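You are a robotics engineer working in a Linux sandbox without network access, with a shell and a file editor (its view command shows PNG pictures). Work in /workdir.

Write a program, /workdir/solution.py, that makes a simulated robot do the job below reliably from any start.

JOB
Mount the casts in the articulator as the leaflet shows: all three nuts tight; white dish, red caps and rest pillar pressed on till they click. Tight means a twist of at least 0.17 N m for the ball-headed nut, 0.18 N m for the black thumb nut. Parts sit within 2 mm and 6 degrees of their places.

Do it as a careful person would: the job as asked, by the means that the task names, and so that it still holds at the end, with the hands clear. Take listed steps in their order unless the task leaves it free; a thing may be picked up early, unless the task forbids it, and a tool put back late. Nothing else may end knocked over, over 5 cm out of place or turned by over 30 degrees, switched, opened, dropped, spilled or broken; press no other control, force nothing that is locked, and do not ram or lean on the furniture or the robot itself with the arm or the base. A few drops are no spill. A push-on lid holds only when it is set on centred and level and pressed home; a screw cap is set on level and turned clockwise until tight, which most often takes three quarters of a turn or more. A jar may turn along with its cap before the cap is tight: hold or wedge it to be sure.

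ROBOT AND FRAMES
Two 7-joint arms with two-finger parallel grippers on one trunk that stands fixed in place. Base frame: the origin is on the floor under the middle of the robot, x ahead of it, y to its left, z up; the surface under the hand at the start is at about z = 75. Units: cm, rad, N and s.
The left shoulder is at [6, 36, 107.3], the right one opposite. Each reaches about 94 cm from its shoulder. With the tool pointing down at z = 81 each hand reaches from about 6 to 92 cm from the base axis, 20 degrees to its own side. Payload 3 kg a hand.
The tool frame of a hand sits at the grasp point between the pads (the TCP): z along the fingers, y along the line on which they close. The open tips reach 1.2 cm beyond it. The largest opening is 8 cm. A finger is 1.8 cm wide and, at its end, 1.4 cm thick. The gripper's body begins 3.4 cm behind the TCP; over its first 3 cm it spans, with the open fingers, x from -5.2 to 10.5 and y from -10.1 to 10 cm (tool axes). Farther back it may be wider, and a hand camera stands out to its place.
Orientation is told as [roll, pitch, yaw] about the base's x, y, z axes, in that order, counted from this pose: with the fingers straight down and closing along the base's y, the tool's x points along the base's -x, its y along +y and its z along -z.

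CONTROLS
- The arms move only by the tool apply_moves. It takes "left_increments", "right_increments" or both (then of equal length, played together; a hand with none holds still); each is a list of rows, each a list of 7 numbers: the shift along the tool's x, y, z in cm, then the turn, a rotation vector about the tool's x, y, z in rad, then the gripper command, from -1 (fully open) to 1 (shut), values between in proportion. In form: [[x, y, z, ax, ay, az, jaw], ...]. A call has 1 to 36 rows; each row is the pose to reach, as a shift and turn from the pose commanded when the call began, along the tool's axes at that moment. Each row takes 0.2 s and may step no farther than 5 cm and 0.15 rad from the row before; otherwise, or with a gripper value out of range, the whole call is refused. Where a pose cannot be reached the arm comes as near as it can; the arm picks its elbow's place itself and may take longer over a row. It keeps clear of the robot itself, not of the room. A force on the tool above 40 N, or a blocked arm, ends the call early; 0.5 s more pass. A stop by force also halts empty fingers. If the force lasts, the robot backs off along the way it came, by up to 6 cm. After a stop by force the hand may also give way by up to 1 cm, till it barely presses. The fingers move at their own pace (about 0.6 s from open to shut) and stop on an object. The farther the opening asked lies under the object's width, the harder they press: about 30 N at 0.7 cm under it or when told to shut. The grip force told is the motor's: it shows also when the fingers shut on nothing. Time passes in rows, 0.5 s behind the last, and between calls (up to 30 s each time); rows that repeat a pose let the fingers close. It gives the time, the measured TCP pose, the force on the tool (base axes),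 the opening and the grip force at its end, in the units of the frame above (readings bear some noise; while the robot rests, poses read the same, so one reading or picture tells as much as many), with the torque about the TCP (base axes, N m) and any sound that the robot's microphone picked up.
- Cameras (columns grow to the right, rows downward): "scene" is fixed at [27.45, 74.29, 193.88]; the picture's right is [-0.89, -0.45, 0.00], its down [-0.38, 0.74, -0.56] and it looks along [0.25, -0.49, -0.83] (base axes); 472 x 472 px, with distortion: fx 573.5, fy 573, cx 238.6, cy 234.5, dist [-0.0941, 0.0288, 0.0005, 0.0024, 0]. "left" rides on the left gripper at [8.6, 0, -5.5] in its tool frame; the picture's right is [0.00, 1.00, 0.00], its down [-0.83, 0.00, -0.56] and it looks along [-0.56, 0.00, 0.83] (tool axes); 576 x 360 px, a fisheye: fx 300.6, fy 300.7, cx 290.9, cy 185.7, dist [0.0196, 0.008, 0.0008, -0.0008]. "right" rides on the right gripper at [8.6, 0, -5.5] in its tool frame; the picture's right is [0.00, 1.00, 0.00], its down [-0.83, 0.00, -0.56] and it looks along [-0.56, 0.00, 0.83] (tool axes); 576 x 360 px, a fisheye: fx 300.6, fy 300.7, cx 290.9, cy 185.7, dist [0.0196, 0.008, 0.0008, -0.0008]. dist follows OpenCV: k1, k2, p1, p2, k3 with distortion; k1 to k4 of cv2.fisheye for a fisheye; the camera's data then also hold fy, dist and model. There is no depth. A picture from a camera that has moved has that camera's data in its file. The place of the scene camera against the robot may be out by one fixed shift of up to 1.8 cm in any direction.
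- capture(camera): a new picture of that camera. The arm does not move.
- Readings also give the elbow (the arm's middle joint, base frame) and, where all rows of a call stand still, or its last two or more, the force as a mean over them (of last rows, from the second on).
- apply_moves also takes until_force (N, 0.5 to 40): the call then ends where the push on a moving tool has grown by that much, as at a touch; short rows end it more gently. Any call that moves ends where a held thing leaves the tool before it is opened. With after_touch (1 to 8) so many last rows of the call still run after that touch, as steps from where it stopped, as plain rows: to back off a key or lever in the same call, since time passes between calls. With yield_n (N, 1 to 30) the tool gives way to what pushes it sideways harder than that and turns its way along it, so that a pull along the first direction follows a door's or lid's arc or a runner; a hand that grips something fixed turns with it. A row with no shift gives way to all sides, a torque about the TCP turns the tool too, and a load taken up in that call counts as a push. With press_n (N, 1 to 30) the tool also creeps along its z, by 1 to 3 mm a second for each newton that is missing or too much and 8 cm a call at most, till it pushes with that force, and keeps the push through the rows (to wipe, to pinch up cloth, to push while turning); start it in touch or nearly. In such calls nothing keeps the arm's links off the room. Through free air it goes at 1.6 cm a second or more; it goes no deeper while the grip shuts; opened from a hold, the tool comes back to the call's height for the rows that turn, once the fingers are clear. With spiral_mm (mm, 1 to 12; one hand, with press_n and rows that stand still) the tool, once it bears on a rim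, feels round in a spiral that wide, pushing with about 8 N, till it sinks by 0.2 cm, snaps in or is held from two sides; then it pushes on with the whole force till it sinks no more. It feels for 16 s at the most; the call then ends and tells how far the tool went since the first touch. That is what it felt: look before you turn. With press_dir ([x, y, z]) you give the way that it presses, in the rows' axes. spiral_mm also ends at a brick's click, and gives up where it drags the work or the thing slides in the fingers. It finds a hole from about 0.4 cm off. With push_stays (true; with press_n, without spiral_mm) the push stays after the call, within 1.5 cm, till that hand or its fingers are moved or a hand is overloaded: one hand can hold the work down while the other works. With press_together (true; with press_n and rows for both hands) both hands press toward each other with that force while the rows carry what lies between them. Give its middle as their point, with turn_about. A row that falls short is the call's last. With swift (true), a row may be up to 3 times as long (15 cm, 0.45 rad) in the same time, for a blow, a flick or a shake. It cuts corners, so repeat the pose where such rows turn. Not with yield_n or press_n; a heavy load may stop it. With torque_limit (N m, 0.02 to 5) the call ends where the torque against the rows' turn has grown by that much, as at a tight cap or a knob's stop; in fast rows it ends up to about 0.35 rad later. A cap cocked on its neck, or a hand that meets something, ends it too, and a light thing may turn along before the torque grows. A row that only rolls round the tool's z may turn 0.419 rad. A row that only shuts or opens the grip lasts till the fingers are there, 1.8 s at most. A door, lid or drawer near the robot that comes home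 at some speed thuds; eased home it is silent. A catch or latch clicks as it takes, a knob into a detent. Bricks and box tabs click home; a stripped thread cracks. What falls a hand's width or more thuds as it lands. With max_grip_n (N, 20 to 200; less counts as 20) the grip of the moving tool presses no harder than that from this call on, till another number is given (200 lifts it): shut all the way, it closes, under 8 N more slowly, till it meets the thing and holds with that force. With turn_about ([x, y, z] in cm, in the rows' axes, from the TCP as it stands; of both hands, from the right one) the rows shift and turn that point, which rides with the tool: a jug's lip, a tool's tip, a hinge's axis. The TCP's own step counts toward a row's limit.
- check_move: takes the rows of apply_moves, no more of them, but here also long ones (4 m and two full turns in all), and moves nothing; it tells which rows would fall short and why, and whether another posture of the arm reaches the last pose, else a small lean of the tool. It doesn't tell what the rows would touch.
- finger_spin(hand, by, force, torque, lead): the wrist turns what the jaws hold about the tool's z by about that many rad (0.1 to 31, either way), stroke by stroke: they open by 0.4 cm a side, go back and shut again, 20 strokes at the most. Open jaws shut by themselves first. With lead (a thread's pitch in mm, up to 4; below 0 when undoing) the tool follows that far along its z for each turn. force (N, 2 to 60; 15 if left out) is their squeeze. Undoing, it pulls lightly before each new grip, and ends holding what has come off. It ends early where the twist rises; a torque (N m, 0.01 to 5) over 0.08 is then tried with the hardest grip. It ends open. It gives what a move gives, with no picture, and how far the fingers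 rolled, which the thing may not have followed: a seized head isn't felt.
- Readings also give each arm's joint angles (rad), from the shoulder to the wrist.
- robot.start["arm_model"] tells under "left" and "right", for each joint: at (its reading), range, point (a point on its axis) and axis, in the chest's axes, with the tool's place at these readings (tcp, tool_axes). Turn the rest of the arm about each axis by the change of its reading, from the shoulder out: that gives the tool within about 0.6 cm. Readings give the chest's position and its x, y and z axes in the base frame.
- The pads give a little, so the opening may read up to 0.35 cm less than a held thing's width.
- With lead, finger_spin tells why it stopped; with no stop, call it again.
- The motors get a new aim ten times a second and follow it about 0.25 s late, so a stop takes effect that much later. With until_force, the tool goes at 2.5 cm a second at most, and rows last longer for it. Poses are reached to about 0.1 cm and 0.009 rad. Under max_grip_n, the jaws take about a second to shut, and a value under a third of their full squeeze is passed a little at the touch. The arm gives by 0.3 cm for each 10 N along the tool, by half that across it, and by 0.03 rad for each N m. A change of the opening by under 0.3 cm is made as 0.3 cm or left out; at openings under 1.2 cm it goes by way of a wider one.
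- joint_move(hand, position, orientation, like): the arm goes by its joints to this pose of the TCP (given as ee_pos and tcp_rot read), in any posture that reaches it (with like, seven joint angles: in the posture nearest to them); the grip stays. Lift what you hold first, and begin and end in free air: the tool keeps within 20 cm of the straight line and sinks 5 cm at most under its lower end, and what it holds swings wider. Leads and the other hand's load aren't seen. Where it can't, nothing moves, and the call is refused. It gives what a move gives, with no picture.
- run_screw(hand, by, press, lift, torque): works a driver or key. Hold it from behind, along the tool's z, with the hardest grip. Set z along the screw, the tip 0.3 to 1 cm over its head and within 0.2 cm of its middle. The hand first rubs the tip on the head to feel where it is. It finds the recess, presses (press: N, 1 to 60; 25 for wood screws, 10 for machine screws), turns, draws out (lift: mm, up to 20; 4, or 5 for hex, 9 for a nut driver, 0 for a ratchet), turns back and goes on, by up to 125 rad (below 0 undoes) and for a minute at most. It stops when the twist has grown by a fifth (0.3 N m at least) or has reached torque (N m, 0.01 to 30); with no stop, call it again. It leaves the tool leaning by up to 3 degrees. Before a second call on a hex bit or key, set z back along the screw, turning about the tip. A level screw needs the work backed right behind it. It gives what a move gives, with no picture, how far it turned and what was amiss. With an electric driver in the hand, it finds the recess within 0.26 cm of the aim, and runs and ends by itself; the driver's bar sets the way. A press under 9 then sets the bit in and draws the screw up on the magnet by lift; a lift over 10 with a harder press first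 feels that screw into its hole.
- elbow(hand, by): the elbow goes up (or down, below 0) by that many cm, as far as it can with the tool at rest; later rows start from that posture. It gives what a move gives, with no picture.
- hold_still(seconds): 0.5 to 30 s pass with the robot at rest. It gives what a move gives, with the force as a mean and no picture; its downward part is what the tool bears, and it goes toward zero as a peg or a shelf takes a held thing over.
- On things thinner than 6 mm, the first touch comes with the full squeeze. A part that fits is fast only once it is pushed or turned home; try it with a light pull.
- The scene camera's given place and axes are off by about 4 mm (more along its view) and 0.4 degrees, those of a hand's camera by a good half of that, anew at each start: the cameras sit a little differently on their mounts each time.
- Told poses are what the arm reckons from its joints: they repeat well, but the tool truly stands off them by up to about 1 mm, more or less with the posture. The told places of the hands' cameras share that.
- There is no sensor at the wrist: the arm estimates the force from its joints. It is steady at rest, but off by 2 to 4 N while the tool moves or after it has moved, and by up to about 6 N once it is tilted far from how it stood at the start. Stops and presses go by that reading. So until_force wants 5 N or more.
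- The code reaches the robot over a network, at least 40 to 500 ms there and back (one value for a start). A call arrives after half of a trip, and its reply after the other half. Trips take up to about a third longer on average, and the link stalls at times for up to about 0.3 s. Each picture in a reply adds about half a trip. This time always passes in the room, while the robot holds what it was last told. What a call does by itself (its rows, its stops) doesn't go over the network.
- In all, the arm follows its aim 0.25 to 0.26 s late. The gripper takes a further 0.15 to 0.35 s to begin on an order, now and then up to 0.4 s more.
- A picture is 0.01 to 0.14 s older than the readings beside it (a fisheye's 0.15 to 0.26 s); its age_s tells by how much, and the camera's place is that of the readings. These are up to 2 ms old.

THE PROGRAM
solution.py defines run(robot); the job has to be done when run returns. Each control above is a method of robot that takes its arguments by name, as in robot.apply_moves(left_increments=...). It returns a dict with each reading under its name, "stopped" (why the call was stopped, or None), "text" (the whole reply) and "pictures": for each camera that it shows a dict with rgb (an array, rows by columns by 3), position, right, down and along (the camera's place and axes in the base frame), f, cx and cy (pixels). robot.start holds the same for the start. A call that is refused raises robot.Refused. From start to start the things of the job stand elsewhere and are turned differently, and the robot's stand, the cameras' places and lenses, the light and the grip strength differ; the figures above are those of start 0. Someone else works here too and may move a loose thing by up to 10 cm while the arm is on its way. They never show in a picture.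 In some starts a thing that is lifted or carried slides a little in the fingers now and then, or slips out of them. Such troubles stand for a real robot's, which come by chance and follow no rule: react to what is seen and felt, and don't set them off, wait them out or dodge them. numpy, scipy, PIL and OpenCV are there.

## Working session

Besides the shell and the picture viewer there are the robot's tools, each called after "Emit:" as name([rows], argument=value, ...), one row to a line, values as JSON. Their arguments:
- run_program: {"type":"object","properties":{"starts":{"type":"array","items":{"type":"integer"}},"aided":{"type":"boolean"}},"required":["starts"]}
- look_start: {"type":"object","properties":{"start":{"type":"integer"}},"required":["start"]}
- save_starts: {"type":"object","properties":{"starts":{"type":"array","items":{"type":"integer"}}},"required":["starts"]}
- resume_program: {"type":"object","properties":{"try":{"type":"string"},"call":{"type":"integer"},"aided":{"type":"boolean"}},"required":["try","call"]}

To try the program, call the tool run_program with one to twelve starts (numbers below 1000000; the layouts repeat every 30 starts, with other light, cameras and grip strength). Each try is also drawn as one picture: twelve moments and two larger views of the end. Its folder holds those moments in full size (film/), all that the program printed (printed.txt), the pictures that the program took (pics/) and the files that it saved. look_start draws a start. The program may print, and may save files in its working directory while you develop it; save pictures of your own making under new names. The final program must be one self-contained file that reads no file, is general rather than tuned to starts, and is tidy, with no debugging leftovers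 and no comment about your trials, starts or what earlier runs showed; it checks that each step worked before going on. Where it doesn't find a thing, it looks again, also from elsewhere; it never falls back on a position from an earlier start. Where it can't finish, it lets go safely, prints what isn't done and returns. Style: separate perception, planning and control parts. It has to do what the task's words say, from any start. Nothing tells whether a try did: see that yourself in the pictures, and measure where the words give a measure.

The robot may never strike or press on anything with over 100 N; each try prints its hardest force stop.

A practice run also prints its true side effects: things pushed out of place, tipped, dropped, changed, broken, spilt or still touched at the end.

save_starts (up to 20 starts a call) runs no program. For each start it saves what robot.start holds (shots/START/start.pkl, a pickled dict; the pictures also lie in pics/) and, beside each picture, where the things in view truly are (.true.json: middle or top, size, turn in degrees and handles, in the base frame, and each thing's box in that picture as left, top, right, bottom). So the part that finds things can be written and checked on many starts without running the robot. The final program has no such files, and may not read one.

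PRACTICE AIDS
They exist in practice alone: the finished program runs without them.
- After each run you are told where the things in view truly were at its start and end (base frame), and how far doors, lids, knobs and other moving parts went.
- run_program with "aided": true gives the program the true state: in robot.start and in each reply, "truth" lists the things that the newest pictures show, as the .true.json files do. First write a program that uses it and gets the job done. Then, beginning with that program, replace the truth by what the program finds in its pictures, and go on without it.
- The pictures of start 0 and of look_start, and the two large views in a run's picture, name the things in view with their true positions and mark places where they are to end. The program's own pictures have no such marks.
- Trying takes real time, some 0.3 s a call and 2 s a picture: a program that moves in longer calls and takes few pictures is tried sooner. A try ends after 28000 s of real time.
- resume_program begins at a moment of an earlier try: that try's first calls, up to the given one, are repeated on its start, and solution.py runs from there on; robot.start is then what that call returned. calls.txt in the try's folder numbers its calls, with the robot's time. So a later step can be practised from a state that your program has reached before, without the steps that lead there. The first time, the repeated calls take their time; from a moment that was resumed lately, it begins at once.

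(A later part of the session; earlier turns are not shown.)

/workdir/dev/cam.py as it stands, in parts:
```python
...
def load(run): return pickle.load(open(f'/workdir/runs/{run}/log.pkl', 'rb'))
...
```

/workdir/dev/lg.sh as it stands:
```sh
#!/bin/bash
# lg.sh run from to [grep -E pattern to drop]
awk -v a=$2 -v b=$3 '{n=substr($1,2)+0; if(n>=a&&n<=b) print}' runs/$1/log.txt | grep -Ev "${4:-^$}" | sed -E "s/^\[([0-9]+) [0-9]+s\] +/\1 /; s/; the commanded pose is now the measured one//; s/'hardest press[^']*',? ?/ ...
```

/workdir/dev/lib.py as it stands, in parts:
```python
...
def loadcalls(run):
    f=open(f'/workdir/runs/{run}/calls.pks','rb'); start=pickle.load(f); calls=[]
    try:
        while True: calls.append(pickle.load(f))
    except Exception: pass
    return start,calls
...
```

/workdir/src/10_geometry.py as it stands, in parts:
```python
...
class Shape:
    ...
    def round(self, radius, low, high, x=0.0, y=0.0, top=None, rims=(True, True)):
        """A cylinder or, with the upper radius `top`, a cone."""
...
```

```bash
cd /workdir; python3 dev/sm.py 018; W=200 dev/lg.sh 018_start45 60 400 'plan none|hover|frame |seat' | tail -70
```

```text
018_start42 [548 2598s scene[] |0@55 snap |1@82 |2@103 |3@124 |4@145 s12.5 s12.5 T10.0 |5@179 stop s12.5 s12.5 T9.18 |6@244 |7@265 |8@286 |9@307 STOP317(stopped in row 2 (left hand): the force on the tool pas) |10@328 |11@349 |12@371 |13@392 s12.5 s12.5 T9.36 T0.82 |14@447 snap |15@470 J snap |16@495 stop snap p27 |17@534 |finished@548
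018_start45 [253 704s scene[] way:wax bite stop way:thumb nut stop 
  !!52 'left arm stopped on its way (it fell short)')
 way:thumb nut stop 
  !!62 'fingers met something over thumb nut')
 way:thumb nut stop STOP90(stopped in row 5 (right hand): the held thing left the ) 
  !!90 'right arm stopped on its way (stopped in row 5 (right hand): held thing left tool; commanded pose is now meas
 
  !!105 'lower frame does not stand where it should')
 |0@133 snap |1@156 |2@178 
  !!190 'post has slipped out of fingers')
 lowfind197:0.08 
  !!205 'hands had no room to move post')
 
  !!213 'hands had no room to move post')
 
  !!221 'hands had no room to move post')
 lowfind229:0.29 
  !!229 'hands had no room to move post')
 
  !!237 'hands had no room to move post')
 
  !!245 'hands had no room to move post')
 
  !!253 'hands had no room to move post')

018_start60 [717 3163s scene[] way:wax bite stop |0@71 snap |1@94 lowfind99:0.26 |2@116 |3@137 |4@158 s12.5 s12.5 T10.2 |5@193 
  !!204 'ball-headed nut has slipped out of fingers')
 STOP218(stopped in row 7 (right hand): the held thing left the ) 
  !!218 'right arm stopped on its way (stopped in row 7 (right hand): held thing left tool; commanded pose is now meas
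 s12.5 s12.5 s12.5 s12.5 T0.04 |6@261 JJJ |7@287 |8@308 |9@330 |10@351 |11@373 |12@395 |13@416 STOP428(stopped in row 8 (right hand): the held thing left the ) 
  !!428 'right arm stopped on its way (stopped in row 8 (right hand): held thing left tool; commanded pose is now meas
 s12.5 s12.5 T9.44 T0.66 |14@482 
  !!488 'red cap has moved')
 stop 
  !!494 'red cap has moved')
 stop JJJ stop snap |15@567 stop JJ stop JJJJJ STOP605(stopped in row 6 (right hand): the held thing left the ) 
  !!605 'right arm stopped on its way (stopped in row 6 (right hand): held thing left tool; commanded pose is now meas
 snap |16@634 stop JJ STOP675(stopped in row 15 (right hand): the arm was blocked (fo) 
  675 ARMPRESS 32 N right [68.28 -28.50 82.03 y-49.8 t179.1] [31.3, -42.5, 127.0]
 
  !!675 'right arm stopped on its way (stopped in row 15 (right hand): arm was blocked (forearm on something outside);
 J p27 snap p30 |17@703 |finished@717
018_start65 [627 2823s scene['rest pil 0.23 42,-38 t90'] |0@40 snap |1@64 |2@86 |3@107 |4@128 s12.5 s12.5 T10.0 |5@163 s12.5 s12.5 T9.43 |6@196 JJ spiral |7@222 JJ |8@246 JJJJJJJJ |9@277 |10@298 |11@319 STOP332(stopped in row 4 (right hand): the held thing left the ) 
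  !!332 'right arm stopped on its way (stopped in row 4 (right hand): held thing left tool; commanded pose is now meas
 |12@355 |13@376 s12.5 s12.5 T9.16 T0.82 |14@429 stop JJJJ 
  !!463 'right arm stopped on its way (it fell short)')
 JJJJ stop J stop JJJJ stop snap |15@535 snap |16@558 stop p27 snap p30 |17@613 |finished@627
92 site 0s [62.81 -1.32 75.00 y-90 t0] -> [62.81 -1.32 75.00 y-90 t0]
92 in the way 0s None
98 calibrated right [0.19,0.04,-0.11] [-0.01,0.15,0.11]
105 calibrated left [-0.19,-0.1,0.35] [0.01,0.07,0.05]
105 site 0s [68.72 -3.02 74.99 y-89.7 t0] -> [61.95 -1.00 75.00 y-90 t0]
105 in the way 0s None
105 plan 0.0s left direct open 8 at [-0,1.52,1.59] lean 7.46 7.5 yaw 0.31 -0.0
109 plan 0.0s left direct open 8 at [0,1.6,1.3] lean 0.02 0 yaw 0.3 0.0
111 recheck 0.53 [68.48,-3,76.56] [68.72 -3.00 75.01 y-89.7 t0.1]
114 lower False [-0.03,0,-0.01] [-0.2,-0,-0.4]  [0.7,-1.6,-2.2]
116 picked 6.6 41.2 hold-plan [-0.03,0,-0.01] [-0.3,0.1,-0.2]
118 lower True [0.08,0.03,0.79] [-0.2,-0.3,0.1] [-2.06 -6.64 -0.01 y0 t0.1] [-1.2,-2.4,-7.9]
126 calibrated left [-0.2,-0.1,0.35] [-0.01,0.12,0.14]
133 calibrated right [0.18,0.05,-0.13] [-0.08,0.16,0.12]
133 == 0 white dish t 264.9
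133 plan 0.2s right direct open 4.6 at [0,0,1.6] lean 9.3 0.03 yaw 14.16 0.83
137 find white dish 1.2s 0.39 [81.23 -33.62 75.81 y-91.7 t0] mid [81.23,-33.62,76.51] 0.21 [([81.3,-33.6,76.5],-41,0)]
137 plan 0.2s right direct open 4.6 at [0.03,-0.1,1.59] lean 7.52 7.48 yaw 13.31 0.82
139 recheck 0.23 [81.25,-33.64,76.5] [81.25 -33.64 75.80 y-91.7 t0]
142 lower False [0.02,0.07,-0.05] [0.1,0.1,-0.2]  [-0.7,-0.5,0.3]
144 picked 2.69 41 hold-plan [0.03,-0,-0.01] [0.1,-0.1,-0.2]
146 held 0.44 g-0.2 [-0.02,-0.03,-0.01] [0.2,0.4,-0.1] [([55.8,-1.2,85.1],-53,0)] [55.7,-1.25,85.14]
148 held 0.50 g0.2 [-0.01,-0.03,-0.01] [0.1,-0.3,-0] [([55.8,-1.1,78.9],-53,0)] [55.71,-1.18,78.89]
151 lower True [0.05,0.02,0.57] [0.4,0,-0.1] [-0.03 -6.15 1.77 y-15.1 t0.4] [-0.9,-0.9,1.9]
152 HEARD snap
152 press 20 [] None [-0.00 -6.20 1.62 y-15.6 t0.1] 78.19 [-8.2,-5.4,20.4] [-0.05,-0.39,-0.01] ['heard: snap']
156 mounted 0.72 n197 g0.5 [-0.01 -6.24 1.66 y-15 t0.2] meant [0.00 -6.20 1.60 y-15 t0] [([-0.03,-6.16,2.3],-54,0)]
156 == 1 post t 303.9
156 plan 0.0s left direct open 3.4 at [0,0,6.3] lean 0.05 0 yaw -5.25 0.8
161 find post 0.7s 0.32 [77.32 27.22 75.80 y-7 t0.1] mid [77.33,27.23,80.1] 0.27 [([77.3,27.2,80.2],-95,0)]
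161 plan 0.0s left direct open 3.4 at [0,0,6.3] lean 0.06 0 yaw -97 0.8
163 recheck 0.3 [77.31,27.23,80.1] [77.31 27.23 75.80 y-6.3 t0]
166 lower False [0.07,0,0.04] [-0,-0.1,-0.2]  [-0.8,-3.2,-2]
168 picked 1.56 40.9 hold-plan [-0.01,-0.01,0.04] [0.1,0.1,-0.2]
170 held 0.61 g0.1 [-0.08,0.07,-0.05] [-0.4,-1.8,1] [([67.6,3.7,86.6],0,0)] [67.64,3.75,86.54]
172 held 0.64 g0.1 [-0.09,0.04,-0.06] [-0.5,-1.7,0.7] [([67.6,3.7,83.4],1,2)] [67.6,3.79,83.39]
175 lower True [0.1,0.03,0.44] [-0.1,-0.5,0.2] [-4.62 5.76 1.74 y-179.8 t0.5] [3.4,-2.5,-0.1]
178 mounted 0.69 n118 g-0.1 [-4.63 5.56 1.61 y-180 t0.3] meant [-4.60 5.60 1.70 y180 t0] [([-4.54,5.66,6.05],1,0)]
178 == 2 post t 345.1
178 plan 0.0s left direct open 3.4 at [0,0,6.3] lean 0.04 0.04 yaw -3.5 0.35
182 find post 0.8s 0.30 [77.92 33.69 75.82 y-96 t0] mid [77.92,33.69,80.12] 0.25 [([78,33.6,80.2],-95,0)]
182 plan 0.0s left direct open 3.4 at [0,0,6.3] lean 0.03 0.04 yaw -95.96 0.35
184 recheck 0.35 [77.92,33.69,80.1] [77.92 33.69 75.80 y-95.8 t0.1]
187 lower False [-0.08,-0.01,-0.04] [-0.2,-0.1,-0]  [-0.5,-2.6,-2]
189 picked 1.63 0 hold-plan [-0.07,0.03,-0.01] [-0.2,-0.3,-0]
190 !! SETBACK Setback('the post has slipped out of the fingers')
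197 find post 0.6s 0.08 [76.23 -16.82 75.00 y-24.8 t0] mid [76.23,-16.82,79.3] 14.8 []
197 find post 0.6s 0.30 [74.86 -5.06 75.87 y133.8 t86.4] mid [71.16,-7.24,76.14] 4.16 [([71.4,-6.9,75.8],122,90)]
201 find post 1.0s 0.31 [74.68 -4.83 75.71 y119.5 t85.2] mid [71.05,-7.1,76.07] 0.19 [([71.4,-6.9,75.8],122,90)]
205 find post 0.6s 0.34 [74.72 -4.84 75.72 y120.5 t86.1] mid [71.08,-7.12,76.02] 0.07 [([71.4,-6.9,75.8],122,90)]
205 !! SETBACK Setback('the hands had no room to move the post')
209 find post 0.7s 0.33 [74.69 -4.89 75.69 y120.7 t85] mid [71.06,-7.16,76.07] 0.07 [([71.4,-6.9,75.8],122,90)]
213 find post 0.7s 0.32 [74.69 -4.80 75.82 y119.3 t89.2] mid [71.05,-7.08,75.88] 0.21 [([71.4,-6.9,75.8],122,90)]
213 !! SETBACK Setback('the hands had no room to move the post')
217 find post 0.6s 0.33 [74.68 -4.84 75.81 y120.1 t89.2] mid [71.03,-7.12,75.87] 0.05 [([71.4,-6.9,75.8],122,90)]
221 find post 0.6s 0.31 [74.62 -4.91 75.86 y120.4 t88.8] mid [70.98,-7.19,75.95] 0.12 [([71.4,-6.9,75.8],122,90)]
221 !! SETBACK Setback('the hands had no room to move the post')
225 find post 0.7s 0.30 [74.67 -4.85 75.81 y119.5 t89.1] mid [71.03,-7.13,75.88] 0.11 [([71.4,-6.9,75.8],122,90)]
229 find post 0.6s 0.29 [74.67 -4.87 75.80 y120.1 t88.7] mid [71.03,-7.15,75.89] 0.02 [([71.4,-6.9,75.8],122,90)]
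229 !! SETBACK Setback('the hands had no room to move the post')
233 find post 0.6s 0.32 [74.67 -4.86 75.81 y119.9 t89.2] mid [71.03,-7.14,75.87] 0.02 [([71.4,-6.9,75.8],122,90)]
237 find post 0.6s 0.33 [74.68 -4.84 75.70 y121 t85.3] mid [71.05,-7.12,76.05] 0.19 [([71.4,-6.9,75.8],122,90)]
237 !! SETBACK Setback('the hands had no room to move the post')
241 find post 0.6s 0.30 [74.70 -4.83 75.76 y120.1 t87.4] mid [71.06,-7.12,75.96] 0.09 [([71.4,-6.9,75.8],122,90)]
245 find post 0.7s 0.32 [74.69 -4.85 75.69 y120.6 t84.8] mid [71.06,-7.12,76.08] 0.12 [([71.4,-6.9,75.8],122,90)]
245 !! SETBACK Setback('the hands had no room to move the post')
249 find post 0.7s 0.34 [74.71 -4.86 75.71 y120.7 t85.4] mid [71.08,-7.14,76.05] 0.04 [([71.4,-6.9,75.8],122,90)]
253 find post 0.6s 0.33 [74.69 -4.83 75.71 y120.4 t85.4] mid [71.06,-7.11,76.06] 0.03 [([71.4,-6.9,75.8],122,90)]
253 !! SETBACK Setback('the hands had no room to move the post')
253 end None
```

```bash
cd /workdir; cat src/40_finder*; cat dev/t9.py; cat dev/lib.py | head -80
```

```text
# =============================================================================
# Perception: the parts
# =============================================================================

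TRUSTED = 0.2       # the rating from which a part counts as seen
FITTING = 0.3       # the score from which a fit counts as right


def steadied(kind, pose):
    """The same pose of a round part, turned about its own axis so that its x is level."""
    if kind.reversible and pose[2, 2] < -0.1:
        pose = turned_about(pose, turn(np.pi * pose[:3, 0]), apply(pose, kind.shape.middle))
    if kind.symmetry or np.hypot(pose[2, 0], pose[2, 1]) < 1e-3:
        return pose
    return pose @ pose_at([0, 0, 0], about_z(np.arctan2(-pose[2, 0], pose[2, 1])))


def squared(pose, z):
    """The pose made upright, at this height."""
    return pose_at([*pose[:2, 3], z], about_z(yaw_of(pose)))


@dataclass(eq=False)
class Part:
    kind: Kind
    pose: np.ndarray
    rating: float = 0.0     # how well the pictures bear it out, from 0 to 1

    @property
    def middle(self):
        return apply(self.pose, self.kind.shape.middle)

    @property
    def blocker(self):
        return self.kind.shape, self.pose

    @property
    def in_holder(self):
        return self.kind.slender and tilt_of(self.pose) < 0.5

    def update(self, found):
        """Takes over a new finding if that can be trusted, and tells whether it did."""
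        if found is None or found.rating < TRUSTED:
            return False
        self.pose, self.rating = steadied(self.kind, found.pose), found.rating
        return True


def colour_agreement(kind, pose, pictures, masks):
    """How well the part's colours fill its outline in the pictures, and end with it."""
    shape = kind.shape
    paints = sorted(set(shape.paints))
    colours = {name for paint in paints for name in paint} - {'mirror'}
    filled, areas, spill = np.zeros(len(paints)), np.zeros(len(paints)), np.zeros(2)
    for picture, mask in zip(pictures, masks):
        eye = apply(inverse(pose), picture.eye)
        order = np.argsort([-abs(body[:, 2].mean() - eye[2]) for body in shape.bodies])
        polygons = [picture.outline(apply(pose, shape.bodies[k])) for k in order]
        if any(polygon is None for polygon in polygons):
            continue
        scale = picture.focal[0] / np.linalg.norm(eye - shape.middle)
        corners = np.vstack(polygons)[:, 0]
        low = np.maximum(corners.min(0) - int(scale), 0)
        window = np.s_[low[1]:max(0, corners[:, 1].max() + int(scale)), low[0]:max(0, corners[:, 0].max() + int(scale))]
        seen = mask[window]
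        if min(seen.shape) < 2:
            continue
        labels = np.zeros(seen.shape, np.uint8)
        for k, polygon in zip(order, polygons):
            cv2.fillConvexPoly(labels, polygon - low, 1 + paints.index(shape.paints[k]))
        for k, paint in enumerate(paints):
            if paint:
                inside = seen * cv2.erode(np.uint8(labels == k + 1), None)
                filled[k] += (inside * picture.share(paint, window)).sum()
                areas[k] += inside.sum()
        away = cv2.distanceTransform(np.uint8(labels == 0), cv2.DIST_L2, 3)
        around = seen * (away > 1.5 + 0.05 * scale) * (away < 2.5 + 0.4 * scale)
        spill += (around * picture.share(colours, window)).sum(), around.sum()
    return np.average(filled / (areas + 8), weights=np.sqrt(areas) + 1e-6) * (1 - spill[0] / (spill[1] + 10)) ** 2


def shows_underside(kind, pose, pictures):
    """Whether the part's top, which should look even, has the deep shade of its hollow underside."""
    disc = np.vstack([circle(kind.plain_top * k / 3, sides=8 * k) for k in (1, 2, 3)])
    points, evenness = apply(pose, at_height(disc, kind.shape.corners[:, 2].max())), []
    for picture in pictures:
        pixels = picture.project(points)
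        if unit(picture.eye - points[0]) @ pose[:3, 2] > 0.4 and picture.sample(picture.clear, pixels).min() > 0.99:
            dim, bright = np.percentile(picture.sample(picture.smooth, pixels).mean(1), (8, 92)) + 4
            evenness.append(dim / bright)
    return bool(evenness) and np.mean(evenness) < 0.47


def best_views(pictures, shape, pose, count):
    """The numbers of the pictures that show most of the shape, and largest."""
    points = apply(pose, shape.filling[:40])
    worth = [p.sample(p.clear, p.project(points)).mean() ** 2 / np.linalg.norm(points[0] - p.eye) for p in pictures]
    return [k for k in np.argsort(worth)[::-1][:count] if worth[k] > 0.4 * max(worth)]


def yaws_of(kind, rest):
    """The turns about the vertical that have to be told apart for a part that lies like this."""
    symmetry = kind.symmetry if abs(rest[2, 2]) > 0.99 else 1
    count = int(np.clip(8 * kind.shape.radius, 16, 36)) // symmetry if symmetry else 1
    return np.arange(count) * 2 * np.pi / (count * max(symmetry, 1))


class Finder:
    """Looks for loose parts in a set of pictures, leaving out what is known to be something else."""

    def __init__(self, pictures, desk, known=(), around=None):
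        self.pictures, self.desk = pictures, desk
        whole = (desk.front - 4, desk.right - 4), (desk.front + 66, desk.left + 4)
        self.bounds = whole if around is None else (around[:2] - 18, around[:2] + 18)
        self.known, self.views = [], {}
        self.masks = [picture.clear for picture in pictures]
        for part in known:
            self.take(part)

    def take(self, part):
        self.known.append(part)
        self.masks = [p.without(mask, part.kind.shape.bodies, part.pose) for p, mask in zip(self.pictures, self.masks)]

    def placed(self, rest, place, yaw):
        return pose_at([*place[:2], self.desk.level(place)], about_z(yaw)) @ rest

    def guesses(self, kind, rest, count):
        """The places and turns at which the part's outline, seen from above, best fits its colours."""
        shape = kind.shape
        bodies = [apply(rest, body) for body, paint in zip(shape.bodies, shape.paints)
                  if rest[2, 2] < 0.9 or (paint and set(paint) <= set(kind.colours))]
        low, top = np.vstack(bodies)[:, 2].min(), np.vstack(bodies)[:, 2].max()
        z = round(2 * (TABLE_Z + 0.5 + top - min(0.4 * (top - low), 0.9))) / 2
        if z not in self.views:
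            self.views[z] = PlanView(self.pictures, z, *self.bounds)
        view, yaws, scores = self.views[z], yaws_of(kind, rest), []
        share, seen = view.share(kind.colours, self.masks)
        for yaw in yaws:
            outlines = [(body @ about_z(yaw).T)[:, :2] for body in bodies]
            ring = view.stencil(outlines, 1.3) - view.stencil(outlines, 0.5)
            scores.append(view.mean_under(share, seen, view.stencil(outlines)) - view.mean_under(share, seen, ring, 0.2))
        places = view.place(*np.indices(share.shape))
        score, yaw = np.max(scores, 0) * (self.desk.room(places) > 0.8), yaws[np.argmax(scores, 0)]
        found = []
        for _ in range(count):
            cell = np.unravel_index(score.argmax(), score.shape)
            if score[cell] < 0.12:
                break
            found.append(self.placed(rest, places[cell], yaw[cell]))
            score[np.linalg.norm(places - places[cell], axis=-1) < 0.6 * min(shape.radius, 5)] = 0
        return found

    def _views_of(self, kind, pose):
        chosen = best_views(self.pictures, kind.shape, pose, 3)
        return [self.pictures[k] for k in chosen], [self.masks[k] for k in chosen]

    def judge(self, kind, guess, lean=0.15):
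        """The part that results when the guess is fitted to the pictures."""
        pictures, masks = self._views_of(kind, guess)
        part = Part(kind, guess)
        if not pictures:
            return part
        near = [other.blocker for other in self.known if np.linalg.norm(other.middle - part.middle) < 16]
        schedule = COARSE + FINE[1:] if np.linalg.norm(part.middle - pictures[0].eye) < 25 else SURVEY
        lean = min(lean, 0.015) if part.in_holder else lean
        fit = fit_shape(kind.shape, guess, pictures, belief([1.0, 1.0, 0.3], [lean, lean, 0.3]), near, schedule, limit=200)
        middle = apply(fit.pose, kind.shape.middle)[None]
        if any(shape.solids.distance(apply(inverse(pose), middle))[0] < 0.2 for shape, pose in near):
            return part
        upside_down = fit.pose[2, 2] < -0.7 and not kind.reversible
        odds = 0.3 if shows_underside(kind, fit.pose, pictures) else 0.85 if upside_down else 1.0
        rating = odds * fit.score * colour_agreement(kind, fit.pose, pictures, masks) * min(1.0, 2 * fit.seen)
        return Part(kind, fit.pose, rating)

    def likeliest(self, kind, poses, count):
        return sorted(poses, key=lambda pose: -colour_agreement(kind, pose, *self._views_of(kind, pose)))[:count]

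    def variants(self, part, rests):
        """Other poses that the part might have at about its place."""
        kind, poses = part.kind, []
        for rest in rests:
            poses += self.likeliest(kind, [self.placed(rest, part.middle, yaw) for yaw in yaws_of(kind, rest)], 2)
        if kind.symmetry == 1:
            poses += self.likeliest(kind, [part.pose @ pose_at([0, 0, 0], about_z(yaw)) for yaw in yaws_of(kind, rests[0])], 3)
        return poses + self.leanings(part, poses[0])

    def leanings(self, part, pose):
        """The pose tipped to four sides, if the part may lie on the edge of a mat."""
        radius = part.kind.shape.radius
        if part.kind.slender or abs(self.desk.inside_mats(part.middle)) > radius:
            return []
        return [turned_about(pose, turn([*axis, 0]), part.middle) for axis in circle(min(0.45, 0.7 / radius), sides=4)]

    def levelled(self, part):
        """The part lying quite flat, if it does so within what the pictures can tell, and not sunk into the desk."""
        for rest in part.kind.rests:
            side = part.pose[:3, :3] @ about_z(0 if part.kind.symmetry else np.arctan2(*part.pose[2, 1::-1])
                                                - np.arctan2(*rest[2, 1::-1]))
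            up = side @ rest[2, :3]
            if np.arccos(min(up[2], 1)) < 0.1 / part.kind.shape.radius:
                part = self.judge(part.kind, turned_about(part.pose, turn_between(up, UP), part.middle), 0.003)
                break
        corners = apply(part.pose, part.kind.shape.corners)
        sunk = np.max(np.where(self.desk.inside_mats(corners) > 0.8, MAT_Z, TABLE_Z) - corners[:, 2])
        return Part(part.kind, shifted(part.pose, max(sunk, 0) * UP), part.rating)

    def find(self, kind, expected=None, thorough=False):
        """The best candidate for a part of this kind, or None."""
        rests = kind.rests if thorough or kind.shape.radius < 2.5 else kind.rests[:1]
        poses = [pose for rest in rests for pose in self.likeliest(kind, self.guesses(kind, rest, 12), 3)]
        poses += [] if expected is None else [expected]
        if not poses:
            return None
        parts = sorted((self.judge(kind, pose) for pose in poses), key=lambda part: -part.rating)
        rivals = [part for part in parts if np.linalg.norm(part.middle - parts[0].middle) > 2
                  and part.rating > 0.5 * parts[0].rating]
        parts += [self.judge(kind, pose) for part in parts[:1] + rivals[:1] for pose in self.variants(part, rests)]
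        best = max(parts, key=lambda part: part.rating)
        parts += [self.judge(kind, pose) for pose in [best.pose] + self.leanings(best, best.pose)]
        return self.levelled(max(parts, key=lambda part: part.rating))


@dataclass
class Scene:
    """What is known of the desk and of all the parts."""
    desk: Desk
    frame: Part
    loose: list = field(default_factory=list)
    mounted: list = field(default_factory=list)     # parts, with their poses in the lower frame's axes
    holders: list = field(default_factory=list)     # poses of the holders of slender parts
    site: np.ndarray = None                         # where the lower frame is to stand

    def articulator(self):
        return [self.frame] + [Part(part.kind, self.frame.pose @ part.pose, 1.0) for part in self.mounted]

    def others(self, part=None):
        return [other for other in self.articulator() + self.loose if other is not part]

    def assembly(self):
        """The lower frame with all that is mounted on it, as one shape."""
        shape = Shape().add(LOWER.shape, np.eye(4))
        for part in self.mounted:
            shape.add(part.kind.shape, part.pose)
        return shape

    def mount(self, part, place):
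        self.loose.remove(part)
        self.mounted.append(Part(part.kind, place))

    def mounted_part(self, kind):
        return next(part for part in self.mounted if part.kind is kind)

    def seat_of(self, step):
        """The mounted part that guides this step's part; None for the lower frame."""
        seats = [part for part in self.mounted if part.kind is step.seat]
        return min(seats, key=lambda part: abs(part.pose[0, 3] - step.place[0]), default=None)

    def place_of(self, step):
        """Where this step's part belongs, in the lower frame's axes, as its seat truly stands."""
        seat = self.seat_of(step)
        if seat is None:
            return pose_at(step.place)
        meant = min((other.place for other in LEAFLET if other.kind is seat.kind), key=lambda p: abs(p[0] - step.place[0]))
        return pose_at([*apply(seat.pose, np.subtract(step.place, meant))[:2], step.place[2]])


def find_scene(pictures):
    """The desk and all the parts as the pictures show them, or None. A part that doesn't show has the rating 0."""
    desk = find_desk(pictures)
    if desk is None:
        return None
    finder, parts = Finder(pictures, desk), []
    for kind in sorted([LOWER] + [step.kind for step in LEAFLET], key=lambda kind: -ConvexHull(kind.shape.corners).volume):
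        parts.append(Part(kind, np.eye(4)))
        if parts[-1].update(finder.find(kind)):
            finder.take(parts[-1])
    return Scene(desk, parts[0], parts[1:], holders=[part.pose for part in parts if part.in_holder])


def fit_articulator(scene, pictures, guess):
    """The pose of the lower frame with all that is on it."""
    return fit_shape(scene.assembly(), guess, pictures, belief([0.5, 0.5, 0.08], [0.002, 0.002, 0.05]),
                     schedule=COARSE + FINE[1:], anchor=squared(guess, TABLE_Z), limit=800)


def find_articulator(scene, pictures):
    """The same, when it may stand anywhere near."""
    guesses = Finder(pictures, scene.desk, around=scene.frame.middle).guesses(LOWER, LOWER.rests[0], 3)
    guesses += [pose_at(guess[:3, 3], scene.frame.pose[:3, :3]) for guess in guesses] + [scene.frame.pose]
    poses = [squared(shifted(guess, [x, y, 0]), TABLE_Z) for guess in guesses for x, y in [(0, 0), *circle(0.9, sides=4)]]
    return max((fit_articulator(scene, pictures, pose) for pose in poses), key=lambda fit: fit.score * min(1.0, 3 * fit.seen))


def fit_seat(scene, seat, pictures):
    """Where a mounted part stands within its play."""
    others = [(part.kind.shape, scene.frame.pose @ part.pose) for part in scene.mounted if part is not seat]
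    return fit_shape(seat.kind.shape, scene.frame.pose @ seat.pose, pictures, belief([0.06, 0.06, 0.01], [0.002, 0.002, 0.02]),
                     [scene.frame.blocker, *others])


def fit_mounted(scene, step, place, pictures):
    """The fit of a part that has been put at this place, or has stuck over it; both are in the lower frame's axes."""
    blockers, prior = [part.blocker for part in scene.articulator()], belief([0.3, 0.3, 0.2], [0.05, 0.05, 0.1])
    home, *stuck = (fit_shape(step.kind.shape, scene.frame.pose @ shifted(place, lift * UP), pictures, prior, blockers,
                              COARSE + FINE[1:]) for lift in min(step.entry, 1.5) * np.array([0, 0.5, 1]))
    best = max(stuck, key=lambda fit: fit.score)
    fit = best if best.score > home.score + 0.04 else home
    return replace(fit, pose=inverse(scene.frame.pose) @ fit.pose)


def offset_from(kind, fit, place):
    """How far the part's middle lies beside its place, and how far over it."""
    off = apply(fit.pose, kind.shape.middle) - apply(place, kind.shape.middle)
    return np.hypot(*off[:2]), off[2]


def sits_right(kind, fit, place):
    aside, height = offset_from(kind, fit, place)
    return fit.score > FITTING and aside < 0.33 and -0.45 < height < 0.27 and tilt_of(fit.pose) < 6 * DEG


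def fit_held(kind, hold, picture):
    """The pose of a part in the fingers. It is taken to be `hold`, in the tool's axes, unless it has clearly slid."""
    tool = picture.tool
    snug = fit_shape(kind.shape, tool @ hold, [picture], belief([0.1, 0.04, 0.06], [0.015, 0.04, 0.03], tool[:3, :3]),
                     schedule=COARSE[1:] + FINE)
    slides = [pose_at([x, 0, z], about_y(pitch)) for (x, z), pitch in
              itertools.product(((0, 0), (0, 0.5), (0, -0.4), (0.5, 0), (-0.5, 0)), (0, -0.22, 0.22))]
    loose = belief([0.3, 0.04, 0.4], [0.015, 0.2, 0.03], tool[:3, :3])
    slid = max((fit_shape(kind.shape, tool @ slide @ hold, [picture], loose, schedule=COARSE + FINE[1:], anchor=tool @ hold,
                          limit=200) for slide in slides), key=lambda fit: fit.score)
    return slid if slid.score > snug.score + 0.1 else snug
from lib import *
import time
run='008_start35'
st,P=runpics(run); arms=[Arm(FakeRobot(st),n) for n in('left','right')]
for kind,r,place,yaw in ((CAP,2,(50,-22),0),(CAP,2,(88,-22),1),(NUT,2,(50,-22),0),(NUT,2,(50,22),3),(NUT,2,(86,-22),2),(NUT,0,(30,-36),2),(CAP,0,(27,-32),2),(DISH,2,(50,-22),0),(THUMB_NUT,1,(50,-22),0),(POST,1,(50,-22),0),(PIN,1,(50,-22),0),(ORANGE_PLATE,1,(50,-22),0),(WAX,0,(34,39),2),(BLUE_CAST,0,(35,36),1)):
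    scene=thaw(pickle.load(open(f'/tmp/scene_{run}.pkl','rb'))); scene.desk.front=23
    part=Part(kind,pose_at([*place,scene.desk.level(np.array(place))],about_z(yaw))@kind.rests[r],.5); scene.loose=[part]
    n=[k for k,s in enumerate(LEAFLET) if s.kind is kind][0]; step=LEAFLET[n]; scene.mounted=[Part(s.kind,pose_at(s.place)) for s in LEAFLET[:n]]; out=[]; t0=time.time()
    for stops in range(5):
        m=Planner(arms,scene,part).toward(scene.frame.pose@scene.place_of(step),step.twist>0,stops)
        if not m: out.append('NONE'); break
        a,b=part.pose@m.grasp,m.target@m.grasp
        out.append(f"{m.arm.name[0]} {np.arccos(-a[2,2])/DEG*np.sign(a[2,0]):.0f}/{np.arccos(-b[2,2])/DEG*np.sign(b[2,0]):.0f} pad{inverse(m.grasp)[:3,3].round(1).tolist() if 0 else ''}"+('' if m.settled is None else f' t{tilt_of(part.pose)/DEG:.0f}>{tilt_of(m.target)/DEG:.0f}>{tilt_of(m.settled)/DEG:.0f}@{m.target[0,3]:.0f},{m.target[1,3]:.0f}')+(' NOVIEW' if len(viewpoints(m.arm,scene,part,a))<2 else ''))
        if m.settled is None: break
        part.pose=steadied(kind,m.settled)
    print(kind.name,place,' | '.join(out),f'{time.time()-t0:.0f}s')
"""loads the source parts into one namespace for offline work"""
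import glob, pickle, sys
for _f in sorted(glob.glob('/workdir/src/*.py')): exec(compile(open(_f).read(), _f, 'exec'), globals())
def gam(im, g=0.7): return np.clip(255 * (np.clip(im, 0, 255) / 255.) ** g, 0, 255).astype(np.uint8)
def oldpics(run, err=None):
    out = []; cams = {n: Camera(np.eye(4) if err is None else err[n]) for n in ('left', 'right')}
    for p in pickle.load(open(f'/workdir/runs/{run}/log.pkl', 'rb')):
        q = Picture(p, pose_at(p['tcp'], p['R']), p['width'], cams[p['hand']]); q.tag, q.hand, q.truth = p['tag'], p['hand'], p['truth']; out.append(q)
    return out
def overlay(pic, items, n=400, half=None, blockers=(), centre=None, mask=False):
    """crop around the first item with the models' edge points; items: [(shape, pose)]"""
    if centre is None: centre = apply(items[0][1], items[0][0].middle)
    half = half or items[0][0].radius * 1.15
    c = pic.project(centre); h = half * 300 / np.linalg.norm(centre - pic.eye); s = n / (2 * h)
    M = np.array([[s, 0, n / 2 - s * c[0]], [0, s, n / 2 - s * c[1]]])
    src = pic.rgb * (0.7 + 0.3 * pic.clear[..., None]) if mask else pic.rgb
    im = np.ascontiguousarray(gam(cv2.warpAffine(src, M, (n, n), flags=cv2.INTER_CUBIC))[..., ::-1])
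    for k, (shape, pose) in enumerate(items):
        e = EdgeSearch(shape, pose, pic, 3, list(blockers) + items[:k] + items[k + 1:])
        if not e.count: continue
        q = e.match(pose, 1.8)[2]
        for uv, w in zip(e.pixels * s + M[:, 2], q):
            cv2.circle(im, tuple(int(v) for v in np.round(uv * 8)), 9, (0, 255, 0) if w > 0.35 else (255, 0, 255), -1, cv2.LINE_AA, 3)
    return np.ascontiguousarray(im[::-1, ::-1])
def label(im, text): cv2.putText(im, str(text), (3, 14), 0, .45, (0, 0, 0), 3); cv2.putText(im, str(text), (3, 14), 0, .45, (0, 255, 255), 1); return im
def sheet(ims, cols, path='/workdir/view/a.png'):
    ims = list(ims)
    while len(ims) % cols: ims.append(np.zeros_like(ims[0]))
    cv2.imwrite(path, np.vstack([np.hstack(ims[i:i + cols]) for i in range(0, len(ims), cols)]))
def plane_view(pic, pose, z, half, res, step=1):
    import cam
    n = int(2 * half / res); X, Y = np.meshgrid((np.arange(n) + .5) * res - half, half - (np.arange(n) + .5) * res)
    im = pic.sample(pic.rgb, pic.project(apply(pose, np.stack([X, Y, 0 * X + z], -1))))
    return cam.grid(np.ascontiguousarray(gam(im)[..., ::-1]), -half, -half, res, step, True)
def side_view(pic, pose, half, res, zc):
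    import cam
    d = apply(inverse(pose), pic.eye); ex = unit(np.cross(UP, d * [1, 1, 0]))
    n = int(2 * half / res); X, Y = np.meshgrid((np.arange(n) + .5) * res - half, zc + half - (np.arange(n) + .5) * res)
    im = pic.sample(pic.rgb, pic.project(apply(pose, X[..., None] * ex + Y[..., None] * UP)))
    return cam.grid(np.ascontiguousarray(gam(im)[..., ::-1]), -half, -zc - half, res, .5, True)
def refine_dims(build, dims, sets, free=None, rounds=7, verbose=True, sig=0.15):
    """sets: list of dict(pose, pics, prior[, blockers]); refines dims and poses together"""
    free = list(dims) if free is None else free; d0 = dict(dims); dims = dict(dims); anchors = [s['pose'].copy() for s in sets]
    for it in range(rounds):
        spread = [4, 3, 2, 1.5, 1.2, 1, 1, 1, 1, 1][it]; shape = build(**dims); alts = [build(**{**dims, k: dims[k] + 1e-4}) for k in free]
        n = len(free); N = np.zeros((n + 6 * len(sets),) * 2); b = np.zeros(len(N)); N[:n, :n] = np.eye(n) / sig ** 2; b[:n] = -np.array([dims[k] - d0[k] for k in free]) / sig ** 2; sc = []
        for j, s in enumerate(sets):
            pose = s['pose']; pivot = apply(pose, shape.middle); sl = slice(n + 6 * j, n + 6 * j + 6); N[sl, sl] += s['prior']
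            b[sl] -= s['prior'] @ np.concatenate([pose[:3, 3] - anchors[j][:3, 3], turn_of(pose[:3, :3] @ anchors[j][:3, :3].T)])
            for pic in s['pics']:
                e = EdgeSearch(shape, pose, pic, 6, s.get('blockers', ()), limit=5000)
                if not e.count: continue
                P, miss, q = e.match(pose, spread); eye = apply(inverse(pose), pic.eye); J = np.zeros((e.count, len(N))); base = shape.edges_from(eye)[0]
                for k, a in enumerate(alts):
                    pts = a.edges_from(eye)[0]
                    if len(pts) == len(base): J[:, k] = (((pts - base)[e.index] / 1e-4) @ pose[:3, :3].T * e.gradient).sum(1)
                J[:, sl] = np.hstack([e.gradient, np.cross(P - pivot, e.gradient)]); W = J * (q / (0.6 * spread) ** 2)[:, None]; N += W.T @ J; b += W.T @ miss; sc.append(q.mean())
        x = np.linalg.solve(N, b)
        for k, v in zip(free, x): dims[k] += v
        for j, s in enumerate(sets):
            st = x[n + 6 * j:n + 6 * j + 6]; s['pose'] = shifted(turned_about(s['pose'], turn(st[3:]), apply(s['pose'], shape.middle)), st[:3])
    if verbose: print(build.__name__, {k: round(float(v), 3) for k, v in dims.items()}, np.round(np.mean(sc), 2))
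    return dims
def reply_pose(r, n): return pose_at(r[n + '_ee_pos'], Rotation.from_euler('xyz', r[n + '_tcp_rot']).as_matrix() @ DOWN)
def runpics(run, err=None):
    start, calls = pickle.load(open(f'/workdir/runs/{run}/calls.pkl', 'rb')); out = []; last = start; cams = {n: Camera(np.eye(4) if err is None else err[n]) for n in ('left', 'right')}
    for k, (name, kw, r) in enumerate(calls):
        if 'left_ee_pos' in r: last = r
        if name == 'capture' and kw['camera'] != 'scene':
            n = kw['camera']; q = Picture(r['pictures'][n], reply_pose(last, n), last[n + '_gripper_width'], cams[n]); q.hand, q.truth, q.call = n, r.get('truth'), k + 1; out.append(q)
    return start, out
def alltruth(pics):
    out = []
    for p in pics:
        for t in p.truth or []:
            if not any(o['name'] == t['name'] and np.linalg.norm(np.subtract(o['centre'], t['centre'])) < 1 for o in out): out.append(t)
    return out
NAMES={'ball-headed nut':NUT,'black thumb nut':THUMB_NUT,'blue mounted cast':BLUE_CAST,'blue mounting plate':BLUE_PLATE,'cross brace':BRACE,'incisal pin':PIN,'lower articulator frame':LOWER,'orange mounting plate':ORANGE_PLATE,'red joint cap':CAP,'red wax bite':WAX,'square post':POST,'upper articulator frame':UPPER,'white incisal dish':DISH,'yellow mounted cast':YELLOW_CAST}
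def tkind(t): return NAMES.get(t['name'],PILLAR)
def tpose(t):
```

```bash
cd /workdir; sed -n 80,140p dev/lib.py; sed -n 186,192p runs/018_start45/calls.txt | cut -c1-260; cd dev; python3 - <<'E'
from lib import *
start,calls=pickle.load(open('/workdir/runs/018_start45/calls.pkl','rb'))
for k in range(186,193):
    n,kw,r=calls[k-1]
    print(k,n,r.get('t'),r.get('left_ee_pos'),r.get('left_gripper_width'),r.get('left_finger_force'),r.get('left_force'),r.get('stopped'),r.get('heard'),len(kw.get('left_increments',[])),[ (t['centre'],t['tilt']) for t in r.get('truth',[]) if 'post' in t['name']])
E
```

```text
def tpose(t):
    k=tkind(t); R=about_z(t['yaw']*DEG); m=k.shape.middle*[0,1,0] if k is not WAX else np.zeros(3)
    return pose_at(np.array([*t['centre'][:2],t['foot_top_z'][0]])-R@m,R)
def shotpics(s):
    import truth
    st=pickle.load(open(f'/workdir/shots/{s}/start.pkl','rb')); out=[]
    for n in('left','right'):
        p=Picture(st['pictures'][n],reply_pose(st,n),8.0,Camera()); p.hand=n; out.append(p)
    return st,out,truth.truth(s)
def showcalls(run,a,b):
    st,calls=pickle.load(open(f'/workdir/runs/{run}/calls.pkl','rb'))
    for k in range(a-1,min(b,len(calls))):
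        name,kw,r=calls[k]
        if name=='capture': print(k+1,'capture',kw['camera']); continue
        n='left' if 'left_increments' in kw or kw.get('hand')=='left' else 'right'; rows=kw.get(n+'_increments')
        print(k+1,n[0],len(rows) if rows else name,np.round(rows[-1],2).tolist() if rows else '',{a:(np.round(b,2).tolist() if not isinstance(b,str) else b) for a,b in kw.items() if 'incr' not in a},'->',r[n+'_ee_pos'],r[n+'_tcp_rot'],r[n+'_force'],r[n+'_gripper_width'],(r['stopped'] or '')[:60])
def loadcalls(run):
    f=open(f'/workdir/runs/{run}/calls.pks','rb'); start=pickle.load(f); calls=[]
    try:
        while True: calls.append(pickle.load(f))
    except Exception: pass
    return start,calls
class FakeRobot:
    def __init__(s,start): s.start=start
def ps(p): return f'[{p[0,3]:.2f} {p[1,3]:.2f} {p[2,3]:.2f} y{yaw_of(p)/DEG:.1f} t{tilt_of(p)/DEG:.1f}]'
KINDS={k.name:k for k in [LOWER]+[s.kind for s in LEAFLET]}
def freeze_scene(s):
    pp=lambda L:[(p.kind.name,p.pose,p.rating) for p in L]; d=s.desk
    return dict(desk=(d.front,d.right,d.left,d.mats,d.leaflet,d.rough),frame=s.frame.pose,loose=pp(s.loose),mounted=pp(s.mounted),holders=s.holders)
def thaw(S):
    pp=lambda L:[Part(KINDS[n],p,r) for n,p,r in L]
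    return Scene(Desk(*S['desk']),Part(LOWER,S['frame'],.5),pp(S['loose']),pp(S['mounted']),S['holders'],S['frame'])
def calllist(run,a,b,joints=False):
    st,calls=loadcalls(run)
    for k,name,kw,r in calls:
        if not a<=k<=b or name=='capture': continue
        n='left' if 'left_increments' in kw or kw.get('hand')=='left' else 'right'; rows=kw.get(n+'_increments')
        print(k,n[0],len(rows) if rows else name,f"t{r['t']:.0f}",np.round(r[n+'_ee_pos'],1).tolist(),np.round(np.array(r[n+'_tcp_rot'])/DEG).astype(int).tolist(),*([np.round(r[n+'_joint angles'],1).tolist(),np.round(r[n+'_elbow']).astype(int).tolist()] if joints else [r[n+'_force'],r[n+'_gripper_width']]),(r['stopped'] or '')[11:60])
def jointsel(run,n):
    st,calls=loadcalls(run); return [(k,r) for k,name,kw,r in calls if n+'_increments' in kw or kw.get('hand')==n]
def pics(run,calibrated=True):
    """{call number: Picture} of a recorded run, with the cameras as last saved"""
    st,calls=loadcalls(run); cams={n:Camera() for n in('left','right')}; out={}; last=st
    S=sorted(glob.glob(f'/workdir/runs/{run}/state*.pkl'))
    if S and calibrated:
        for n,c in zip(cams,pickle.load(open(S[0],'rb'))['cams']): cams[n].mount_error,cams[n].table_tone=c[:2]
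    for k,name,kw,r in calls:
        if 'left_ee_pos' in r: last=r
        if name=='capture':
            n=kw['camera']; q=Picture(r['pictures'][n],reply_pose(last,n),last[n+'_gripper_width'],cams[n]); q.hand,q.truth,q.call=n,r.get('truth'),k; out[k]=q
    return out
def state(run,n): return thaw(pickle.load(open(f'/workdir/runs/{run}/state{n}.pkl','rb')))
def crop(pic,centre,half,n=300): return overlay(pic,[],n,half,centre=np.array(centre,float))
def inspections(run):
    """(kind, pose, [pictures]) for every recheck in a run's log, refitted"""
    import re
    P=pics(run); out=[]; kind=None
    for l in open(f'/workdir/runs/{run}/log.txt'):
        m=re.match(r'\[(\d+) \d+s\] +find (.*?) [\d.]+s ([\d.]+) \[(\S+) (\S+) (\S+) y(\S+) t(\S+)\] mid (\[.*?\])',l)
        if m: kind=KINDS[m[2]]; last=m
        m=re.match(r'\[(\d+) \d+s\] +recheck ([\d.]+) (\[.*?\]) \[(\S+) (\S+) (\S+) y(\S+) t(\S+)\]',l) or re.match(r'\[(\d+) \d+s\] !! SETBACK.*has moved',l)
186 360.0 s apply_moves
187 362.4 s apply_moves
188 364.1 s apply_moves
189 365.5 s apply_moves
190 370.4 s apply_moves
191 372.0 s apply_moves
192 373.3 s apply_movesTraceback (most recent call last):
  File "<stdin>", line 2, in <module>
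FileNotFoundError: [Errno 2] No such file or directory: '/workdir/runs/018_start45/calls.pkl'
```

```bash
cd /workdir/dev; python3 - <<'E'
from lib import *
import glob
start,calls=loadcalls('018_start45')
for k,n,kw,r in calls:
    if 186<=k<=192: print(k,n,r.get('t'),r.get('left_ee_pos'),r.get('left_gripper_width'),r.get('left_finger_force'),r.get('left_force'),r.get('stopped'),r.get('heard'),len(kw.get('left_increments',[])),[ (t['centre'],t['tilt']) for t in r.get('truth',[]) if 'post' in t['name']])
# all replies with a shut jaw command, width>0.5 and low finger force
for run in sorted(glob.glob('/workdir/runs/01[78]*')):
    run=run.split('/')[-1]; st,calls=loadcalls(run); prev=None
    for k,name,kw,r in calls:
        if name!='apply_moves': continue
        n='left' if 'left_increments' in kw else 'right'; jaw=kw[n+'_increments'][-1][6]
        if jaw>0.95 and (r[n+'_finger_force']<15 or 'left the tool' in (r['stopped'] or '') or (prev and prev[0]>0.95 and abs(prev[1]-r[n+'_gripper_width'])>0.15)):
            print(run,k,n,len(kw[n+'_increments']),prev and prev[1],r[n+'_gripper_width'],r[n+'_finger_force'],np.round(r[n+'_ee_pos']).tolist(),(r['stopped'] or '')[:60],r.get('heard'))
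        prev=(jaw,r[n+'_gripper_width'])
E
```

```text
186 apply_moves 360.0 [77.94, 33.67, 86.26] 3.37 0.1 [0.2, -3.3, -1.7] None None 2 [([78.0, 33.6, 80.2], 0), ([67.6, 3.7, 81.0], 0)]
187 apply_moves 362.4 [77.84, 33.68, 82.06] 3.37 0.1 [-0.5, -2.6, -2.0] None None 9 [([78.0, 33.6, 80.2], 0), ([67.6, 3.7, 81.0], 0)]
188 apply_moves 364.1 [77.93, 33.72, 82.09] 1.56 41.1 [1.5, -1.2, -0.9] None None 3 [([77.9, 33.6, 80.2], 0), ([67.6, 3.7, 81.0], 0)]
189 apply_moves 365.5 [77.88, 33.74, 85.7] 1.63 0.0 [0.4, -2.9, -1.5] None None 4 [([77.9, 33.7, 80.5], 0), ([67.6, 3.7, 81.0], 0)]
190 apply_moves 370.4 [67.4, -5.45, 88.47] 0.58 41.1 [-1.0, -2.3, -2.7] None None 20 [([67.4, -5.4, 83.2], 0), ([67.6, 3.7, 81.0], 0)]
191 apply_moves 372.0 [67.42, -5.42, 88.45] 2.48 0.2 [-1.2, -2.4, -1.3] None None 3 [([71.4, -6.9, 75.8], 90), ([67.6, 3.7, 81.0], 0)]
192 apply_moves 373.3 [67.39, -5.42, 91.43] 2.48 0.1 [0.9, -2.6, -0.8] None None 3 [([71.4, -6.9, 75.8], 90), ([67.6, 3.7, 81.0], 0)]
017_start1 237 left 13 5.75 3.1 0.1 [52.0, -6.0, 84.0] stopped in row 10 (left hand): the held thing left the tool; None
017_start1 362 right 4 1.3 0.0 26.5 [58.0, -50.0, 92.0] stopped in row 4 (right hand): the held thing left the tool; None
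017_start1 518 right 7 1.35 0.0 25.8 [33.0, -33.0, 79.0] stopped in row 3 (right hand): the held thing left the tool; None
018_start45 90 right 6 6.6 0.0 30.5 [64.0, -1.0, 78.0] stopped in row 5 (right hand): the held thing left the tool; None
018_start45 189 left 4 1.56 1.63 0.0 [78.0, 34.0, 86.0]  None
018_start45 190 left 20 1.63 0.58 41.1 [67.0, -5.0, 88.0]  None
018_start60 204 right 2 2.39 1.01 31.6 [63.0, -32.0, 79.0]  None
018_start60 218 right 20 2.37 0.0 29.1 [65.0, -23.0, 82.0] stopped in row 7 (right hand): the held thing left the tool; None
018_start60 428 right 25 2.92 0.0 29.8 [60.0, -16.0, 83.0] stopped in row 8 (right hand): the held thing left the tool; None
018_start60 605 right 14 2.19 0.0 29.0 [73.0, -16.0, 84.0] stopped in row 6 (right hand): the held thing left the tool; None
018_start65 332 right 31 2.99 0.0 12.6 [67.0, -26.0, 88.0] stopped in row 4 (right hand): the held thing left the tool; None
```

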